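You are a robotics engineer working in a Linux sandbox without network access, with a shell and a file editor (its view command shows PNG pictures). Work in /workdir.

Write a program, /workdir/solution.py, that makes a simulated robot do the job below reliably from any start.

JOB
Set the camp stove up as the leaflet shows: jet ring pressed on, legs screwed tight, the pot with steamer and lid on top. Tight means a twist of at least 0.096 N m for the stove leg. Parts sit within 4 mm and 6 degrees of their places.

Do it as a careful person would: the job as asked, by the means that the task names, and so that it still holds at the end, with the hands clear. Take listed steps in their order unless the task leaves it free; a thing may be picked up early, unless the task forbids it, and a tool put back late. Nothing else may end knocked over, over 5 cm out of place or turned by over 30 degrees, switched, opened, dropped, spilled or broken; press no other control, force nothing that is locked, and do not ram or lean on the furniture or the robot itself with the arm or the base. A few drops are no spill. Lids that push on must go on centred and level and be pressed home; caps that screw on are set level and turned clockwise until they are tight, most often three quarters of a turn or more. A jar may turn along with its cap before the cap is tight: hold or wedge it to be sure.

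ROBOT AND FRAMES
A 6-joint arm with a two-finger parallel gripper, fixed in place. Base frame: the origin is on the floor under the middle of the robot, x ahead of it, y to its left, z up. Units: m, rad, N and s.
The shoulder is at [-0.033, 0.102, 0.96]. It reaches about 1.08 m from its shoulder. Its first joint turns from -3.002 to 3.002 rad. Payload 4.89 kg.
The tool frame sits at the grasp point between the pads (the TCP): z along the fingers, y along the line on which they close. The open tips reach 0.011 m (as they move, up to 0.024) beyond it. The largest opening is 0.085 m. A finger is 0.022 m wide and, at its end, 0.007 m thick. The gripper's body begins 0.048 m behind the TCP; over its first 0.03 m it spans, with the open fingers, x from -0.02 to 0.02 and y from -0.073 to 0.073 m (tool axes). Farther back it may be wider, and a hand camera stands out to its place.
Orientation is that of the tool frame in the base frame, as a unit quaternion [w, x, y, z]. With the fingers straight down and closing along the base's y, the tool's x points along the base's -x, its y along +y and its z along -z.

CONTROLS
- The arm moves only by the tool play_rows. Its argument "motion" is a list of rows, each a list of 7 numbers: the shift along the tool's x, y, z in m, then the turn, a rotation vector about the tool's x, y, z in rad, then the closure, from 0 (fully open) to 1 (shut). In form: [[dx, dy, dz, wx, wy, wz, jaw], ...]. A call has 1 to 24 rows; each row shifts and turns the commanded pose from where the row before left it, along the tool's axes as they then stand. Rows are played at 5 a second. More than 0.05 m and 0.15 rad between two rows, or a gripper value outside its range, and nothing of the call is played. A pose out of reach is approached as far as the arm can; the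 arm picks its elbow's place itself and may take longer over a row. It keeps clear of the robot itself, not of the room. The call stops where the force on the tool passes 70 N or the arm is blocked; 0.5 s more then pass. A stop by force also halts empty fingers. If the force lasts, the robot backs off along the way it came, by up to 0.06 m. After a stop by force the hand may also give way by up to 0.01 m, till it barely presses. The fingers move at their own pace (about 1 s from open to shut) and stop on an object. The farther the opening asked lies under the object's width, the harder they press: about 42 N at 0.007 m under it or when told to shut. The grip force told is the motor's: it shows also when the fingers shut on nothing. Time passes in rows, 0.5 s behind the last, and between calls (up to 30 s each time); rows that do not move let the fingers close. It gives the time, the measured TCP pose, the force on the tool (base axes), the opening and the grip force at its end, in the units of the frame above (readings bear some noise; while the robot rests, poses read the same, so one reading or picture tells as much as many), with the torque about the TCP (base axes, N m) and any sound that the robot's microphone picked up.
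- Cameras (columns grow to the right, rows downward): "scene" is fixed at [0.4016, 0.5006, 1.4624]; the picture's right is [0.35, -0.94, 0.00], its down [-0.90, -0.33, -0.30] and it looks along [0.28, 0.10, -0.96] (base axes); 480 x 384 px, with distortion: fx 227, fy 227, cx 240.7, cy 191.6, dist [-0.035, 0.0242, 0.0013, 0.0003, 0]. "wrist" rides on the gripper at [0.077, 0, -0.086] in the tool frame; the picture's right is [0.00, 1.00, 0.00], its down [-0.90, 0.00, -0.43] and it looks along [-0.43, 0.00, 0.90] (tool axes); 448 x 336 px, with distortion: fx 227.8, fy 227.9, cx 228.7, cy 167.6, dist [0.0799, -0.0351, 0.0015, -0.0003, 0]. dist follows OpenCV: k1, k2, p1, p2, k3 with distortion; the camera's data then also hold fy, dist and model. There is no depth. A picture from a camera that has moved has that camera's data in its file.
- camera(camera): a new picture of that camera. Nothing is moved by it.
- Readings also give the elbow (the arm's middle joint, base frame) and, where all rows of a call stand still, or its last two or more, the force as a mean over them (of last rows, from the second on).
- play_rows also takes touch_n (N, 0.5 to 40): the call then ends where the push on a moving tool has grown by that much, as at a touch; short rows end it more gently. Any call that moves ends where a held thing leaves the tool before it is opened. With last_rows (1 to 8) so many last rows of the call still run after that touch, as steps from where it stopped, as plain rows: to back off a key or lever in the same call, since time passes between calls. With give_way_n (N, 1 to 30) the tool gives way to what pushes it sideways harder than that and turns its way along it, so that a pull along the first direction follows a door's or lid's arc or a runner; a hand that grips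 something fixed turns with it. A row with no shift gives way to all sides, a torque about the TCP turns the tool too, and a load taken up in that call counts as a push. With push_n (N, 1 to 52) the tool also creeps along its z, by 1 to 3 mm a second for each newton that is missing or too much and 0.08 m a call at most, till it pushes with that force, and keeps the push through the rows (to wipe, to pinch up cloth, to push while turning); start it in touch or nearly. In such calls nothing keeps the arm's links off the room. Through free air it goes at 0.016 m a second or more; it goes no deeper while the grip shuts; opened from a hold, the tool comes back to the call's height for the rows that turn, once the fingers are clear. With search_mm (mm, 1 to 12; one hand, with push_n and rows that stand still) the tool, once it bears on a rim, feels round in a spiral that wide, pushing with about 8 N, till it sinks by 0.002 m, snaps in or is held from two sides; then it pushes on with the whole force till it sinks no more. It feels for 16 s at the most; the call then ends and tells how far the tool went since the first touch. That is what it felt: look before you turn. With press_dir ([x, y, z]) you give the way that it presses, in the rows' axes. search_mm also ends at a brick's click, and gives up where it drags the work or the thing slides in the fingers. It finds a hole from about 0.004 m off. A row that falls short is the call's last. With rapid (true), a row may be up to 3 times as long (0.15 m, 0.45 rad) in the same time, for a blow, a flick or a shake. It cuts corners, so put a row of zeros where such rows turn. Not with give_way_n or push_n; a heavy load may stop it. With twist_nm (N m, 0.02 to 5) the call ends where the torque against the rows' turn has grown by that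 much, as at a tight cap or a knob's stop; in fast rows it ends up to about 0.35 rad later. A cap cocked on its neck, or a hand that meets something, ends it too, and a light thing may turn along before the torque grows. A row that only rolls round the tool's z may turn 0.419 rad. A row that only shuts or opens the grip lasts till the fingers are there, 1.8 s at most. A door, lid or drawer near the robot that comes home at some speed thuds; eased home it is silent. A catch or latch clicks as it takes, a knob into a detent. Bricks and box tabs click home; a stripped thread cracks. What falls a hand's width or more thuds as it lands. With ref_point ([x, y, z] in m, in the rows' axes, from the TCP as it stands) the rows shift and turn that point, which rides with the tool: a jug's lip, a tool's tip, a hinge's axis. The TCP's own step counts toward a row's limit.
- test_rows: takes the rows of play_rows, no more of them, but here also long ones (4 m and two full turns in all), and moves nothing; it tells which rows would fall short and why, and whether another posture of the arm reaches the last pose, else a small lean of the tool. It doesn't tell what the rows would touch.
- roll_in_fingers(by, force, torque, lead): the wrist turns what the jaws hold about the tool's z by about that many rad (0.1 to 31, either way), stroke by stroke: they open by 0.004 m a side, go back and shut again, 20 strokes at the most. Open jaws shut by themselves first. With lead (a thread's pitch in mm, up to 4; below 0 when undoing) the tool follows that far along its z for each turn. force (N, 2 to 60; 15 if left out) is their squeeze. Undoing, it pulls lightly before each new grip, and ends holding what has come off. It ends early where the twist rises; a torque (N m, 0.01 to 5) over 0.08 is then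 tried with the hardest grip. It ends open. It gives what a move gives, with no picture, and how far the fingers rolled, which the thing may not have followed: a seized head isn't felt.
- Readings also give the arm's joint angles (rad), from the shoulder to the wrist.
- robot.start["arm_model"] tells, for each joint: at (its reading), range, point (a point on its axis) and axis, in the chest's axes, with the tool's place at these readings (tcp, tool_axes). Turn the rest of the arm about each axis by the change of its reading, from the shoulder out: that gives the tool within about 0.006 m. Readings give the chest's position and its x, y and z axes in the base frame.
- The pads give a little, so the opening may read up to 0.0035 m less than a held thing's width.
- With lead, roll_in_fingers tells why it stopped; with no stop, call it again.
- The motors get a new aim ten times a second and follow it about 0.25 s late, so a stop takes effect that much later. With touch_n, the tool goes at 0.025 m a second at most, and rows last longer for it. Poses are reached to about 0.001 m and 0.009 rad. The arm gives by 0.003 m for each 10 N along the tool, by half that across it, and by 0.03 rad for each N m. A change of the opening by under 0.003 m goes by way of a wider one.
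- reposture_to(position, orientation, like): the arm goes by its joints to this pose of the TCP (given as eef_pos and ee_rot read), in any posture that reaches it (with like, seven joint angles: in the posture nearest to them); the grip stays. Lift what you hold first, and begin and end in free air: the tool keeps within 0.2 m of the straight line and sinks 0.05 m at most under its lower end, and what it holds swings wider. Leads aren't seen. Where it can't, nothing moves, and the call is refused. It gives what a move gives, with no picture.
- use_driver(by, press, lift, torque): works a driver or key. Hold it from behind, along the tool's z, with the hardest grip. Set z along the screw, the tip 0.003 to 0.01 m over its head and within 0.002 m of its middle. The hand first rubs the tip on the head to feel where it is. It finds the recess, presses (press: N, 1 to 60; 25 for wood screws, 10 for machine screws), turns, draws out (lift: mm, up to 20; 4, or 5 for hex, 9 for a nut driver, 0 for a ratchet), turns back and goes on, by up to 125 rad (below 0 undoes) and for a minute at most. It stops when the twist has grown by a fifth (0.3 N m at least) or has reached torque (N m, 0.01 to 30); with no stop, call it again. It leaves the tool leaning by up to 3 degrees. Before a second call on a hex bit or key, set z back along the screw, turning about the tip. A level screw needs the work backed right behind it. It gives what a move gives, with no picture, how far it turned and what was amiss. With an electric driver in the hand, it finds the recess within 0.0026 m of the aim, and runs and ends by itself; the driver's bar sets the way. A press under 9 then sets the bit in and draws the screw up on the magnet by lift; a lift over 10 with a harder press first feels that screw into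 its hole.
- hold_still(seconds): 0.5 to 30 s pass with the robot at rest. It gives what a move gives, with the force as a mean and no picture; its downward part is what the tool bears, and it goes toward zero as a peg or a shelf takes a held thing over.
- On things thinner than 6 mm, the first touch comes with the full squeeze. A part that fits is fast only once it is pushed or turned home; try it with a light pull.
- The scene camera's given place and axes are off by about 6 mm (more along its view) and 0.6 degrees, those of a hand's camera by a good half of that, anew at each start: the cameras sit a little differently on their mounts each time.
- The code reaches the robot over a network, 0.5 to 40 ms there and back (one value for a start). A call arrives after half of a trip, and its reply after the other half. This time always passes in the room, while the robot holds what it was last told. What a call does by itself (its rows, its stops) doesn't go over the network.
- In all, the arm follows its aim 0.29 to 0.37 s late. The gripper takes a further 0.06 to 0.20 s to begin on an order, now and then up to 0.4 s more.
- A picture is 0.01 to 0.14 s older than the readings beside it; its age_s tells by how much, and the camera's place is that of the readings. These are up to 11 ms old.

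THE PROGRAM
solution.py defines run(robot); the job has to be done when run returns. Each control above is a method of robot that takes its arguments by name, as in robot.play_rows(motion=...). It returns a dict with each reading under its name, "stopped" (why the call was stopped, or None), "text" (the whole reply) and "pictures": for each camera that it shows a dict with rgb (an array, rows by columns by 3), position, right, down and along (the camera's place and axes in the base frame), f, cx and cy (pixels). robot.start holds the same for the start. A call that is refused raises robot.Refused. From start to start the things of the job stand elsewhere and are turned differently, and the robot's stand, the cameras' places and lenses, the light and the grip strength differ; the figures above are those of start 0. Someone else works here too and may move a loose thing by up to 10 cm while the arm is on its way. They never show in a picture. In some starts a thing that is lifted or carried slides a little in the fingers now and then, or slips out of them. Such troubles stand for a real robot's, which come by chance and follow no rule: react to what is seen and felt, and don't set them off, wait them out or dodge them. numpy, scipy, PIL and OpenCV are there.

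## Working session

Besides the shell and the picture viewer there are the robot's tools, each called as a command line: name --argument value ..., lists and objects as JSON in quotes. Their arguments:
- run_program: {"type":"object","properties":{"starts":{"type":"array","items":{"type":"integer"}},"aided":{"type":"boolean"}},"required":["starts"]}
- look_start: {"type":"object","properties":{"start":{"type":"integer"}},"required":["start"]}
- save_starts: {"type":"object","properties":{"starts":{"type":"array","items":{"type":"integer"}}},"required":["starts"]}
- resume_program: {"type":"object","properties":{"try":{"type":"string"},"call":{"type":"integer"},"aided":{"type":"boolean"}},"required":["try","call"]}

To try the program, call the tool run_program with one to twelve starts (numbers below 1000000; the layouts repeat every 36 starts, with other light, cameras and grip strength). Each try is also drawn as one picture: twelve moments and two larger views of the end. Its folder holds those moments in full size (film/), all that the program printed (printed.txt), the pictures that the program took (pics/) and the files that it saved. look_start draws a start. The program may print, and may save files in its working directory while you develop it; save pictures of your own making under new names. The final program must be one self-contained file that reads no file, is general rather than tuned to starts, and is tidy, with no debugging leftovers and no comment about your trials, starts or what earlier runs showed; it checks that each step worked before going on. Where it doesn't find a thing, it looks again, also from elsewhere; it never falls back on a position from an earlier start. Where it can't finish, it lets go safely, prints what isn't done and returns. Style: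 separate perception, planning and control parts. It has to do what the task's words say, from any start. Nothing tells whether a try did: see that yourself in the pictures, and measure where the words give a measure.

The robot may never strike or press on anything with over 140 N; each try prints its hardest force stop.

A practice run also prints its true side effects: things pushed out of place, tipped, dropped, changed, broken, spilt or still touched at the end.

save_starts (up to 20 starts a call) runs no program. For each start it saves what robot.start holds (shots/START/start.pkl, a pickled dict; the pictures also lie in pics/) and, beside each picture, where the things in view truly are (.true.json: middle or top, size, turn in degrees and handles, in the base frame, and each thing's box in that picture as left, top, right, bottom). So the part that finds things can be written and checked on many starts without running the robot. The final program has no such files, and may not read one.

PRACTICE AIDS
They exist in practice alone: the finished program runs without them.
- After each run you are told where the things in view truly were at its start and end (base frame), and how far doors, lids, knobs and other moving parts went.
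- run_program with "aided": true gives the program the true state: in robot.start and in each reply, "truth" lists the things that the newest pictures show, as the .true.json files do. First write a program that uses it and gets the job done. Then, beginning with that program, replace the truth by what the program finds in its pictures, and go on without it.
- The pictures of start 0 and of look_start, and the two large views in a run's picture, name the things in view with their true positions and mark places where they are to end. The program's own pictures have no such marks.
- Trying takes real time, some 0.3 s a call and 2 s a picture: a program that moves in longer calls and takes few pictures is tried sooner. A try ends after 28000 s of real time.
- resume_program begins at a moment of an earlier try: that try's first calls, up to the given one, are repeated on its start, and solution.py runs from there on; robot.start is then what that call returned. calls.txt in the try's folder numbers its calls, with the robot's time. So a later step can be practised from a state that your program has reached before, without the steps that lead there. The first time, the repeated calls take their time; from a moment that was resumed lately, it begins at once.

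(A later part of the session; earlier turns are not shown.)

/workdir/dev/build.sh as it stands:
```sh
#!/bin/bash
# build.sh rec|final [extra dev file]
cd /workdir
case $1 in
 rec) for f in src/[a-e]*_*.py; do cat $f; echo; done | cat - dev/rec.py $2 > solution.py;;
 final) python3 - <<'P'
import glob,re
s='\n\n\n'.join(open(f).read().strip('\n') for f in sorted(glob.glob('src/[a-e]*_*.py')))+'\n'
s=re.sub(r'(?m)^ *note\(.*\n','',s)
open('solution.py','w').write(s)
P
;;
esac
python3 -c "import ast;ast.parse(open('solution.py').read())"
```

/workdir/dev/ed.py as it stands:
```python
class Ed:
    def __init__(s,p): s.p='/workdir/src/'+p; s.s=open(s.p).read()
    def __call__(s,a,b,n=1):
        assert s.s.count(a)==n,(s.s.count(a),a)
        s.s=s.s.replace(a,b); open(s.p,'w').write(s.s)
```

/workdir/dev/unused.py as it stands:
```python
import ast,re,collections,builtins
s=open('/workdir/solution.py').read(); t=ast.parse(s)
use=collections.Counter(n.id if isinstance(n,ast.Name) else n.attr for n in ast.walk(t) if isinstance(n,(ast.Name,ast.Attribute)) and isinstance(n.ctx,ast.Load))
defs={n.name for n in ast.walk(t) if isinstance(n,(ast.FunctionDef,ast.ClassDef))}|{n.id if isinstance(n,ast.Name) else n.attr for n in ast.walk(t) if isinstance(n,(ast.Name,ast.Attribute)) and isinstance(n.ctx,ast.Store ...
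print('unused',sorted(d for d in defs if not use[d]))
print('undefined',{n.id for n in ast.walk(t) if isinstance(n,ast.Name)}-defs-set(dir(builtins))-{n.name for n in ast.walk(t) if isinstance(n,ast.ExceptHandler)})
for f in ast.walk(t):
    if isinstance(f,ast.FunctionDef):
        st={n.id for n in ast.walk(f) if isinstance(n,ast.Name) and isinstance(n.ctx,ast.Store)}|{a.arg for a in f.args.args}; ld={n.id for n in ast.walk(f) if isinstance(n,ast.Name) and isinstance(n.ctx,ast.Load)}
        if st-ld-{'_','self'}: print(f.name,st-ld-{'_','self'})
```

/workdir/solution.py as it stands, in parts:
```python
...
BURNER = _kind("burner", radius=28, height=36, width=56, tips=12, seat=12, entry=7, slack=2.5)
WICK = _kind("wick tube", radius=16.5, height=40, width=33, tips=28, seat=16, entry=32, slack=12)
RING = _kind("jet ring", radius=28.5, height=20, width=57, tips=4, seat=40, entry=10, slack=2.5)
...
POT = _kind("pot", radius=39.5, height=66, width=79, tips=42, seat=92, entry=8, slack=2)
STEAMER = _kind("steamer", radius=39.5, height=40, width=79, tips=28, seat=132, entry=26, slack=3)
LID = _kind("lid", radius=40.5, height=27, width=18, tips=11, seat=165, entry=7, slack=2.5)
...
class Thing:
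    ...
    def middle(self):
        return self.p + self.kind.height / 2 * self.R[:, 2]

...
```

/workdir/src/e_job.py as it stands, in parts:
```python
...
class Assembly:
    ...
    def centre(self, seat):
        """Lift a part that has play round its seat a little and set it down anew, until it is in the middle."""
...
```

```bash
cd /workdir; cp solution.py dev/solution_027.py; rm -rf dev/src_027; cp -r src dev/src_027; ls runs/027_start148 runs/027_start148/film | tr '\n' ' '
```

```text
runs/027_start148: calls.txt film film.png pics printed.txt solution.py  runs/027_start148/film: 00_0s.png 01_32s.png 02_63s.png 03_84s.png 04_100s.png 05_125s.png 06_151s.png 07_284s.png 08_387s.png 09_526s.png 10_669s.png 11_789s.png 
```

View /workdir/runs/027_start148/film.png

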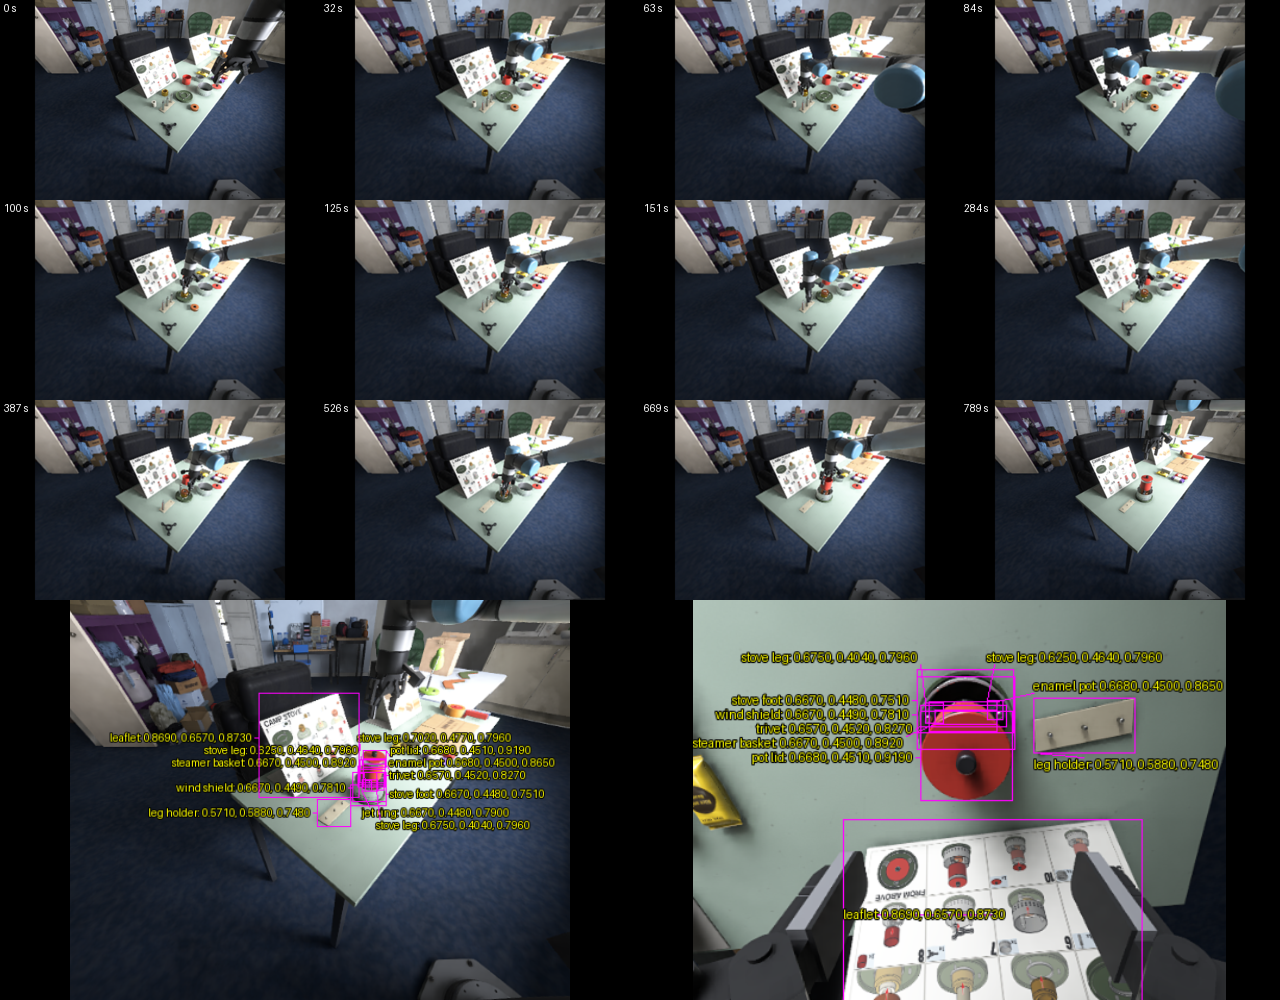

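```bash
cd /workdir; cat > /tmp/e6.py <<'P'
exec(open('/workdir/dev/ed.py').read())
j=Ed('e_job.py')
j('''    RESTS_ON = {WICK: BURNER, RING: BURNER, STEAMER: POT, LID: STEAMER}
''','''    RESTS_ON = {WICK: BURNER, RING: BURNER, STEAMER: POT, LID: STEAMER}
    COOKWARE = (POT, STEAMER, LID)  # these have play round their seats, which must not add up
''')
j('''            below = [part.p for part in self.scene.fitted if part.kind is self.RESTS_ON.get(kind)]
            return np.array([*(below[0][:2] if below else (0, 0)), kind.seat])
''','''            below = next((part.p for part in self.scene.fitted if part.kind is self.RESTS_ON.get(kind)), np.zeros(3))
            return np.array([*below[:2] * (0.5 if kind in self.COOKWARE else 1.0), kind.seat])
''')
j('''            if kind is POT:
                self.centre(seat)
''','''            if kind in self.COOKWARE:
                self.centre(seat)
''')
j('''        """Lift a part that has play round its seat a little and set it down anew, until it is in the middle."""
        for _ in range(3):''','''        """Lift the held part a little and set it down anew, until it is in the middle of its seat."""
        for _ in range(3):''')
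P
python3 /tmp/e6.py; dev/build.sh final; python3 dev/unused.py; awk 'length>120' solution.py
```

```text
unused ['_', '__init__']
undefined set()
```

run_program --starts '[156,157,158,159,160,161,162,163,164,165,166,167]'

```text
start 156: the program ran to its end; ended at 875 s after 384 calls; force stops 0; side effects: none; picture: runs/028_start156/film.png
truly, at the start (base frame, m): stove foot middle [0.65, 0.61, 0.751], turned -8.0 degrees; brass burner middle [0.459, 0.575, 0.758], turned -137.0 degrees; wick tube middle [0.272, 0.693, 0.76], turned 44.0 degrees; wind shield middle [0.535, 0.42, 0.769], turned 106.0 degrees; trivet middle [0.368, 0.847, 0.745], turned -5.0 degrees; enamel pot middle [0.925, 0.501, 0.773], turned -53.0 degrees; steamer basket middle [0.793, 0.423, 0.76], turned -67.0 degrees; pot lid middle [0.707, 0.291, 0.753], turned -58.0 degrees; jet ring middle [0.425, 0.67, 0.75], turned -76.0 degrees; stove leg middle [0.475, 0.806, 0.789], turned -50.0 degrees; stove leg middle [0.506, 0.77, 0.789], turned -50.0 degrees; stove leg middle [0.537, 0.733, 0.789], turned -50.0 degrees; breakfast muesli pack middle [0.815, 0.225, 0.756], turned -47.0 degrees; snack peanut pack middle [0.875, 0.158, 0.752], turned -42.0 degrees
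truly, at the end (base frame, m): stove foot middle [0.652, 0.604, 0.751], turned -12.0 degrees; wind shield middle [0.652, 0.605, 0.781], turned 113.0 degrees; trivet middle [0.66, 0.596, 0.827], turned -133.0 degrees; enamel pot middle [0.652, 0.604, 0.865], turned -35.0 degrees; steamer basket middle [0.652, 0.604, 0.892], turned -52.0 degrees; pot lid middle [0.652, 0.605, 0.919], turned -34.0 degrees; jet ring middle [0.651, 0.603, 0.79], turned -95.0 degrees; stove leg middle [0.609, 0.59, 0.796], turned -81.0 degrees; stove leg middle [0.685, 0.574, 0.796], turned -160.0 degrees; stove leg middle [0.661, 0.648, 0.796], turned -62.0 degrees; leaflet middle [0.757, 0.816, 0.873], turned -48.0 degrees; leg holder middle [0.506, 0.77, 0.748], turned -50.0 degrees
Setback: a move was stopped (stopped in row 10: the held thing left the tool; the commanded pose is now the measured one).
Setback: a move was stopped (stopped in row 2: the held thing left the tool; the commanded pose is now the measured one).
The stove is set up.

start 157: the program ran to its end; ended at 780 s after 349 calls; force stops 0; side effects: none; picture: runs/028_start157/film.png
truly, at the start (base frame, m): stove foot middle [0.691, 0.606, 0.751], turned 117.0 degrees; brass burner middle [0.458, 0.543, 0.758], turned -145.0 degrees; wick tube middle [0.587, 0.402, 0.76], turned -73.0 degrees; wind shield middle [0.71, 0.342, 0.769], turned -71.0 degrees; trivet middle [0.411, 0.776, 0.745], turned 58.0 degrees; enamel pot middle [0.788, 0.483, 0.773], turned -43.0 degrees; steamer basket middle [0.922, 0.455, 0.76], turned -22.0 degrees; pot lid middle [0.552, 0.491, 0.753], turned -143.0 degrees; jet ring middle [0.383, 0.639, 0.75], turned -143.0 degrees; stove leg middle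 [0.465, 0.694, 0.789], turned -55.0 degrees; stove leg middle [0.492, 0.654, 0.789], turned -55.0 degrees; stove leg middle [0.52, 0.615, 0.789], turned -55.0 degrees
truly, at the end (base frame, m): stove foot middle [0.685, 0.593, 0.751], turned 117.0 degrees; brass burner middle [0.685, 0.594, 0.77], turned -111.0 degrees; wind shield middle [0.683, 0.594, 0.781], turned -41.0 degrees; trivet middle [0.686, 0.604, 0.827], turned -4.0 degrees; enamel pot middle [0.685, 0.594, 0.865], turned -33.0 degrees; steamer basket middle [0.684, 0.594, 0.892], turned -7.0 degrees; pot lid middle [0.684, 0.593, 0.919], turned -147.0 degrees; jet ring middle [0.685, 0.594, 0.79], turned -164.0 degrees; stove leg middle [0.645, 0.573, 0.796], turned -79.0 degrees; stove leg middle [0.722, 0.568, 0.796], turned -146.0 degrees; stove leg middle [0.687, 0.638, 0.796], turned -49.0 degrees; leaflet middle [0.802, 0.779, 0.873], turned -45.0 degrees; leg holder middle [0.492, 0.654, 0.748], turned -55.0 degrees
The stove is set up.

start 158: the program ran to its end; ended at 724 s after 317 calls; force stops 0; side effects: none; picture: runs/028_start158/film.png
truly, at the start (base frame, m): stove foot middle [0.551, 0.439, 0.751], turned 47.0 degrees; brass burner middle [0.408, 0.501, 0.758], turned 141.0 degrees; wick tube middle [0.456, 0.558, 0.76], turned -141.0 degrees; wind shield middle [0.724, 0.381, 0.769], turned -37.0 degrees; trivet middle [0.394, 0.645, 0.745], turned 75.0 degrees; enamel pot middle [0.7, 0.563, 0.773], turned -27.0 degrees; steamer basket middle [0.937, 0.338, 0.76], turned -144.0 degrees; pot lid middle [0.787, 0.214, 0.753], turned -143.0 degrees; jet ring middle [0.591, 0.833, 0.75], turned -136.0 degrees; stove leg middle [0.557, 0.684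, 0.789], turned -49.0 degrees; stove leg middle [0.588, 0.648, 0.789], turned -49.0 degrees; stove leg middle [0.62, 0.611, 0.789], turned -49.0 degrees; breakfast muesli pack middle [0.85, 0.119, 0.756], turned -47.0 degrees
truly, at the end (base frame, m): stove foot middle [0.551, 0.438, 0.751], turned 47.0 degrees; wind shield middle [0.55, 0.438, 0.781], turned -80.0 degrees; trivet middle [0.543, 0.446, 0.827], turned 47.0 degrees; enamel pot middle [0.551, 0.438, 0.865], turned -27.0 degrees; steamer basket middle [0.551, 0.438, 0.892], turned -124.0 degrees; pot lid middle [0.551, 0.439, 0.919], turned -117.0 degrees; stove leg middle [0.54, 0.395, 0.796], turned -34.0 degrees; stove leg middle [0.518, 0.469, 0.796], turned -174.0 degrees; leg holder middle [0.588, 0.648, 0.748], turned -49.0 degrees; leaflet middle [0.833, 0.692, 0.873], turned -45.0 degrees
The stove is set up.

start 159: the program ran to its end; ended at 736 s after 331 calls; force stops 0; side effects: none; picture: runs/028_start159/film.png
truly, at the start (base frame, m): stove foot middle [0.69, 0.631, 0.751], turned -51.0 degrees; brass burner middle [0.589, 0.552, 0.758], turned -127.0 degrees; wick tube middle [0.493, 0.56, 0.76], turned -18.0 degrees; wind shield middle [0.617, 0.361, 0.769], turned 37.0 degrees; trivet middle [0.379, 0.666, 0.745], turned 120.0 degrees; enamel pot middle [0.806, 0.534, 0.773], turned -170.0 degrees; steamer basket middle [0.938, 0.437, 0.76], turned 11.0 degrees; pot lid middle [0.745, 0.28, 0.753], turned 152.0 degrees; jet ring middle [0.735, 0.426, 0.75], turned 87.0 degrees; stove leg middle [0.524, 0.768, 0.789], turned -37.0 degrees; stove leg middle [0.563, 0.739, 0.789], turned -37.0 degrees; stove leg middle [0.601, 0.71, 0.789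], turned -37.0 degrees
truly, at the end (base frame, m): stove foot middle [0.66, 0.598, 0.751], turned -52.0 degrees; wind shield middle [0.66, 0.597, 0.781], turned 17.0 degrees; trivet middle [0.65, 0.602, 0.827], turned 68.0 degrees; enamel pot middle [0.661, 0.598, 0.865], turned -160.0 degrees; steamer basket middle [0.661, 0.597, 0.892], turned 33.0 degrees; pot lid middle [0.662, 0.597, 0.919], turned 174.0 degrees; jet ring middle [0.661, 0.598, 0.79], turned 99.0 degrees; stove leg middle [0.667, 0.553, 0.796], turned -10.0 degrees; stove leg middle [0.619, 0.615, 0.796], turned -135.0 degrees; stove leg middle [0.696, 0.626, 0.796], turned -90.0 degrees; leaflet middle [0.846, 0.763, 0.873], turned -45.0 degrees; leg holder middle [0.563, 0.739, 0.748], turned -37.0 degrees
The stove is set up.

start 160: the program ran to its end; ended at 913 s after 422 calls; force stops 0; side effects: none; picture: runs/028_start160/film.png
truly, at the start (base frame, m): stove foot middle [0.691, 0.544, 0.751], turned -35.0 degrees; brass burner middle [0.534, 0.441, 0.758], turned -155.0 degrees; wick tube middle [0.58, 0.813, 0.76], turned -159.0 degrees; wind shield middle [0.653, 0.351, 0.769], turned 53.0 degrees; trivet middle [0.332, 0.603, 0.745], turned 70.0 degrees; enamel pot middle [0.78, 0.42, 0.773], turned -23.0 degrees; steamer basket middle [0.927, 0.321, 0.76], turned 129.0 degrees; pot lid middle [0.79, 0.228, 0.753], turned 17.0 degrees; jet ring middle [0.483, 0.561, 0.75], turned 9.0 degrees; stove leg middle [0.547, 0.699, 0.789], turned -50.0 degrees; stove leg middle [0.578, 0.662, 0.789], turned -50.0 degrees; stove leg middle [0.609, 0.626, 0.789], turned -50.0 degrees
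truly, at the end (base frame, m): stove foot middle [0.689, 0.544, 0.751], turned -34.0 degrees; brass burner middle [0.69, 0.545, 0.77], turned 162.0 degrees; wind shield middle [0.689, 0.543, 0.781], turned 48.0 degrees; trivet middle [0.677, 0.545, 0.827], turned 85.0 degrees; enamel pot middle [0.69, 0.545, 0.865], turned -13.0 degrees; steamer basket middle [0.69, 0.545, 0.892], turned 149.0 degrees; pot lid middle [0.689, 0.545, 0.919], turned 40.0 degrees; jet ring middle [0.69, 0.545, 0.79], turned -2.0 degrees; stove leg middle [0.644, 0.547, 0.796], turned -107.0 degrees; stove leg middle [0.709, 0.504, 0.796], turned -19.0 degrees; stove leg middle [0.714, 0.582, 0.796], turned -66.0 degrees; leaflet middle [0.905, 0.654, 0.873], turned -52.0 degrees; leg holder middle [0.578, 0.662, 0.748], turned -50.0 degrees
Setback: a move was stopped (stopped in row 8: the held thing left the tool; the commanded pose is now the measured one).
Setback: a move was stopped (stopped in row 3: the held thing left the tool; the commanded pose is now the measured one).
Setback: a move was stopped (stopped in row 1: the held thing left the tool; the commanded pose is now the measured one).
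The stove is set up.

start 161: the program ran to its end; ended at 783 s after 355 calls; force stops 0; side effects: none; picture: runs/028_start161/film.png
truly, at the start (base frame, m): stove foot middle [0.678, 0.541, 0.751], turned 54.0 degrees; brass burner middle [0.318, 0.617, 0.758], turned -173.0 degrees; wick tube middle [0.559, 0.468, 0.76], turned 23.0 degrees; wind shield middle [0.618, 0.352, 0.769], turned 41.0 degrees; trivet middle [0.492, 0.796, 0.745], turned 89.0 degrees; enamel pot middle [0.795, 0.43, 0.773], turned 153.0 degrees; steamer basket middle [0.922, 0.351, 0.76], turned 24.0 degrees; pot lid middle [0.759, 0.25, 0.753], turned -36.0 degrees; jet ring middle [0.47, 0.626, 0.75], turned -147.0 degrees; stove leg middle [0.528, 0.688, 0.789], turned -45.0 degrees; stove leg middle [0.562, 0.654, 0.789], turned -45.0 degrees; stove leg middle [0.596, 0.62, 0.789], turned -45.0 degrees
truly, at the end (base frame, m): stove foot middle [0.678, 0.54, 0.751], turned 52.0 degrees; wind shield middle [0.679, 0.541, 0.781], turned -3.0 degrees; trivet middle [0.67, 0.547, 0.827], turned 52.0 degrees; enamel pot middle [0.678, 0.54, 0.865], turned 164.0 degrees; steamer basket middle [0.679, 0.539, 0.892], turned 43.0 degrees; pot lid middle [0.679, 0.54, 0.919], turned -15.0 degrees; jet ring middle [0.678, 0.539, 0.79], turned -165.0 degrees; stove leg middle [0.672, 0.495, 0.796], turned -32.0 degrees; stove leg middle [0.642, 0.567, 0.796], turned -159.0 degrees; leaflet middle [0.845, 0.683, 0.873], turned -46.0 degrees; leg holder middle [0.562, 0.654, 0.748], turned -45.0 degrees
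Setback: a move was stopped (stopped in row 8: the held thing left the tool; the commanded pose is now the measured one).
The stove is set up.

start 162: the program ran to its end; ended at 718 s after 335 calls; force stops 0; side effects: none; picture: runs/028_start162/film.png
truly, at the start (base frame, m): stove foot middle [0.589, 0.611, 0.751], turned 165.0 degrees; brass burner middle [0.451, 0.811, 0.758], turned 40.0 degrees; wick tube middle [0.303, 0.596, 0.76], turned 25.0 degrees; wind shield middle [0.436, 0.502, 0.769], turned -147.0 degrees; trivet middle [0.222, 0.699, 0.745], turned -75.0 degrees; enamel pot middle [0.666, 0.46, 0.773], turned -130.0 degrees; steamer basket middle [0.773, 0.426, 0.76], turned 134.0 degrees; pot lid middle [0.648, 0.279, 0.753], turned 96.0 degrees; jet ring middle [0.364, 0.871, 0.75], turned 82.0 degrees; stove leg middle [0.351, 0.736, 0.789], turned -34.0 degrees; stove leg middle [0.391, 0.71, 0.789], turned -34.0 degrees; stove leg middle [0.431, 0.683, 0.789], turned -34.0 degrees; breakfast muesli pack middle [0.744, 0.225, 0.756], turned -47.0 degrees; snack peanut pack middle [0.804, 0.158, 0.752], turned -42.0 degrees
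truly, at the end (base frame, m): stove foot middle [0.589, 0.611, 0.751], turned 166.0 degrees; brass burner middle [0.59, 0.611, 0.77], turned 59.0 degrees; wind shield middle [0.589, 0.611, 0.781], turned -95.0 degrees; trivet middle [0.6, 0.615, 0.827], turned -73.0 degrees; enamel pot middle [0.588, 0.612, 0.865], turned -118.0 degrees; steamer basket middle [0.588, 0.612, 0.892], turned 151.0 degrees; pot lid middle [0.588, 0.612, 0.919], turned 119.0 degrees; jet ring middle [0.59, 0.611, 0.79], turned 61.0 degrees; stove leg middle [0.578, 0.567, 0.796], turned -40.0 degrees; stove leg middle [0.557, 0.642, 0.796], turned -1.0 degrees; leaflet middle [0.671, 0.839, 0.873], turned -47.0 degrees; leg holder middle [0.391, 0.71, 0.748], turned -34.0 degrees
The stove is set up.

start 163: the program ran to its end; ended at 724 s after 321 calls; force stops 0; side effects: none; picture: runs/028_start163/film.png
truly, at the start (base frame, m): stove foot middle [0.593, 0.396, 0.751], turned -44.0 degrees; brass burner middle [0.476, 0.301, 0.758], turned 128.0 degrees; wick tube middle [0.369, 0.48, 0.76], turned -45.0 degrees; wind shield middle [0.577, 0.178, 0.769], turned -116.0 degrees; trivet middle [0.23, 0.532, 0.745], turned 53.0 degrees; enamel pot middle [0.725, 0.344, 0.773], turned 129.0 degrees; steamer basket middle [0.88, 0.298, 0.76], turned -4.0 degrees; pot lid middle [0.791, 0.21, 0.753], turned 148.0 degrees; jet ring middle [0.424, 0.52, 0.75], turned 148.0 degrees; stove leg middle [0.531, 0.622, 0.789], turned -55.0 degrees; stove leg middle [0.559, 0.583, 0.789], turned -55.0 degrees; stove leg middle [0.586, 0.544, 0.789], turned -55.0 degrees; breakfast muesli pack middle [0.779, 0.048, 0.756], turned -47.0 degrees; snack peanut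 pack middle [0.839, -0.019, 0.752], turned -42.0 degrees
truly, at the end (base frame, m): stove foot middle [0.593, 0.398, 0.751], turned -41.0 degrees; wind shield middle [0.592, 0.397, 0.781], turned -119.0 degrees; trivet middle [0.581, 0.4, 0.827], turned 78.0 degrees; enamel pot middle [0.594, 0.398, 0.865], turned 139.0 degrees; steamer basket middle [0.593, 0.397, 0.892], turned 10.0 degrees; pot lid middle [0.594, 0.398, 0.919], turned 165.0 degrees; jet ring middle [0.593, 0.398, 0.79], turned 132.0 degrees; stove leg middle [0.549, 0.406, 0.796], turned -112.0 degrees; stove leg middle [0.607, 0.355, 0.796], turned -41.0 degrees; stove leg middle [0.622, 0.432, 0.796], turned -91.0 degrees; leaflet middle [0.772, 0.615, 0.873], turned -45.0 degrees; leg holder middle [0.559, 0.583, 0.748], turned -55.0 degrees
The stove is set up.

start 164: the program ran to its end; ended at 762 s after 343 calls; force stops 0; side effects: none; picture: runs/028_start164/film.png
truly, at the start (base frame, m): stove foot middle [0.636, 0.425, 0.751], turned -45.0 degrees; brass burner middle [0.749, 0.496, 0.758], turned 177.0 degrees; wick tube middle [0.515, 0.696, 0.76], turned 17.0 degrees; wind shield middle [0.593, 0.234, 0.769], turned 70.0 degrees; trivet middle [0.427, 0.488, 0.745], turned -76.0 degrees; enamel pot middle [0.805, 0.35, 0.773], turned 85.0 degrees; steamer basket middle [0.872, 0.212, 0.76], turned -139.0 degrees; pot lid middle [0.736, 0.16, 0.753], turned 98.0 degrees; jet ring middle [0.522, 0.352, 0.75], turned 65.0 degrees; stove leg middle [0.541, 0.617, 0.789], turned -65.0 degrees; stove leg middle [0.562, 0.573, 0.789], turned -65.0 degrees; stove leg middle [0.583, 0.53, 0.789], turned -65.0 degrees; leg holder middle [0.562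, 0.573, 0.748], turned -65.0 degrees
truly, at the end (base frame, m): stove foot middle [0.635, 0.425, 0.751], turned -45.0 degrees; wind shield middle [0.636, 0.424, 0.781], turned 65.0 degrees; trivet middle [0.643, 0.433, 0.827], turned -46.0 degrees; enamel pot middle [0.635, 0.424, 0.865], turned 96.0 degrees; steamer basket middle [0.636, 0.425, 0.892], turned -117.0 degrees; pot lid middle [0.635, 0.425, 0.919], turned 116.0 degrees; jet ring middle [0.636, 0.425, 0.79], turned 64.0 degrees; stove leg middle [0.592, 0.436, 0.796], turned -121.0 degrees; stove leg middle [0.647, 0.381, 0.796], turned -32.0 degrees; leg holder middle [0.562, 0.573, 0.748], turned -65.0 degrees; leaflet middle [0.862, 0.599, 0.873], turned -45.0 degrees
Setback: a move was stopped (stopped in row 2: the held thing left the tool; the commanded pose is now the measured one).
The stove is set up.

start 165: the program ran to its end; ended at 758 s after 344 calls; force stops 0; side effects: none; picture: runs/028_start165/film.png
truly, at the start (base frame, m): stove foot middle [0.74, 0.491, 0.751], turned -147.0 degrees; brass burner middle [0.631, 0.816, 0.758], turned 175.0 degrees; wick tube middle [0.486, 0.406, 0.76], turned 156.0 degrees; wind shield middle [0.681, 0.288, 0.769], turned -163.0 degrees; trivet middle [0.425, 0.647, 0.745], turned 4.0 degrees; enamel pot middle [0.873, 0.387, 0.773], turned -132.0 degrees; steamer basket middle [0.963, 0.308, 0.76], turned -77.0 degrees; pot lid middle [0.829, 0.215, 0.753], turned 71.0 degrees; jet ring middle [0.544, 0.589, 0.75], turned -69.0 degrees; stove leg middle [0.612, 0.686, 0.789], turned -35.0 degrees; stove leg middle [0.651, 0.659, 0.789], turned -35.0 degrees; stove leg middle [0.691, 0.631, 0.789],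 turned -35.0 degrees; leg holder middle [0.651, 0.659, 0.748], turned -35.0 degrees
truly, at the end (base frame, m): stove foot middle [0.74, 0.49, 0.751], turned -147.0 degrees; wind shield middle [0.74, 0.489, 0.781], turned -157.0 degrees; trivet middle [0.745, 0.501, 0.827], turned -27.0 degrees; enamel pot middle [0.74, 0.491, 0.865], turned -122.0 degrees; steamer basket middle [0.74, 0.49, 0.892], turned -61.0 degrees; pot lid middle [0.739, 0.489, 0.919], turned 91.0 degrees; jet ring middle [0.741, 0.491, 0.79], turned -87.0 degrees; stove leg middle [0.764, 0.452, 0.796], turned -22.0 degrees; stove leg middle [0.695, 0.488, 0.796], turned -72.0 degrees; leaflet middle [0.926, 0.613, 0.873], turned -44.0 degrees; leg holder middle [0.651, 0.659, 0.748], turned -35.0 degrees
The stove is set up.

start 166: the program ran to its end; ended at 735 s after 331 calls; force stops 0; side effects: none; picture: runs/028_start166/film.png
truly, at the start (base frame, m): stove foot middle [0.636, 0.636, 0.751], turned -45.0 degrees; brass burner middle [0.495, 0.561, 0.758], turned -28.0 degrees; wick tube middle [0.316, 0.764, 0.76], turned 123.0 degrees; wind shield middle [0.654, 0.433, 0.769], turned -143.0 degrees; trivet middle [0.531, 0.854, 0.745], turned 38.0 degrees; enamel pot middle [0.763, 0.571, 0.773], turned -21.0 degrees; steamer basket middle [0.827, 0.451, 0.76], turned -111.0 degrees; pot lid middle [0.758, 0.331, 0.753], turned -82.0 degrees; jet ring middle [0.625, 0.809, 0.75], turned -51.0 degrees; stove leg middle [0.439, 0.737, 0.789], turned -17.0 degrees; stove leg middle [0.485, 0.723, 0.789], turned -17.0 degrees; stove leg middle [0.531, 0.709, 0.789], turned -17.0 degrees; breakfast muesli pack middle [0.85, 0.26, 0.756], turned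 -47.0 degrees
truly, at the end (base frame, m): stove foot middle [0.628, 0.626, 0.751], turned -45.0 degrees; wind shield middle [0.628, 0.626, 0.781], turned -165.0 degrees; trivet middle [0.617, 0.629, 0.827], turned 74.0 degrees; enamel pot middle [0.628, 0.627, 0.865], turned -12.0 degrees; steamer basket middle [0.629, 0.627, 0.892], turned -94.0 degrees; pot lid middle [0.629, 0.628, 0.919], turned -60.0 degrees; jet ring middle [0.629, 0.626, 0.79], turned -13.0 degrees; stove leg middle [0.585, 0.638, 0.796], turned -41.0 degrees; stove leg middle [0.64, 0.583, 0.796], turned 32.0 degrees; leg holder middle [0.485, 0.723, 0.748], turned -17.0 degrees; leaflet middle [0.821, 0.851, 0.873], turned -44.0 degrees
The stove is set up.

start 167: the program ran to its end; ended at 759 s after 324 calls; force stops 0; side effects: none; picture: runs/028_start167/film.png
truly, at the start (base frame, m): stove foot middle [0.582, 0.572, 0.751], turned -149.0 degrees; brass burner middle [0.314, 0.594, 0.758], turned 25.0 degrees; wick tube middle [0.228, 0.607, 0.76], turned -42.0 degrees; wind shield middle [0.503, 0.382, 0.769], turned -63.0 degrees; trivet middle [0.354, 0.828, 0.745], turned 74.0 degrees; enamel pot middle [0.358, 0.463, 0.773], turned -177.0 degrees; steamer basket middle [0.69, 0.433, 0.76], turned 129.0 degrees; pot lid middle [0.655, 0.32, 0.753], turned -46.0 degrees; jet ring middle [0.442, 0.653, 0.75], turned -129.0 degrees; stove leg middle [0.446, 0.779, 0.789], turned -43.0 degrees; stove leg middle [0.481, 0.746, 0.789], turned -43.0 degrees; stove leg middle [0.516, 0.713, 0.789], turned -43.0 degrees
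truly, at the end (base frame, m): stove foot middle [0.579, 0.571, 0.751], turned -148.0 degrees; brass burner middle [0.58, 0.571, 0.77], turned 21.0 degrees; wind shield middle [0.579, 0.572, 0.781], turned -71.0 degrees; trivet middle [0.568, 0.571, 0.827], turned 92.0 degrees; enamel pot middle [0.58, 0.572, 0.865], turned 173.0 degrees; steamer basket middle [0.58, 0.572, 0.892], turned 143.0 degrees; pot lid middle [0.579, 0.572, 0.919], turned -27.0 degrees; jet ring middle [0.58, 0.571, 0.79], turned -141.0 degrees; stove leg middle [0.534, 0.57, 0.796], turned -101.0 degrees; stove leg middle [0.603, 0.533, 0.796], turned -11.0 degrees; leaflet middle [0.711, 0.735, 0.873], turned -48.0 degrees; leg holder middle [0.481, 0.746, 0.748], turned -43.0 degrees
The stove is set up.
```

```bash
cd /workdir; cp solution.py dev/solution_028.py; wc solution.py; md5sum solution.py; ls runs | tail -5; ls runs/028* | head -40; grep -n "open(\|np.load\|pickle\|imread\|imwrite\|truth" solution.py
```

```text
  2008  12243 102740 solution.py
f14860adb87c81b6f645ee2d3766d0b6  solution.py
028_start163
028_start164
028_start165
028_start166
028_start167
runs/028_start156:
calls.txt
film
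film.png
pics
printed.txt
solution.py

runs/028_start157:
calls.txt
film
film.png
pics
printed.txt
solution.py

runs/028_start158:
calls.txt
film
film.png
pics
printed.txt
solution.py

runs/028_start159:
calls.txt
film
film.png
pics
printed.txt
solution.py

runs/028_start160:
calls.txt
film
film.png
pics
printed.txt
solution.py
```

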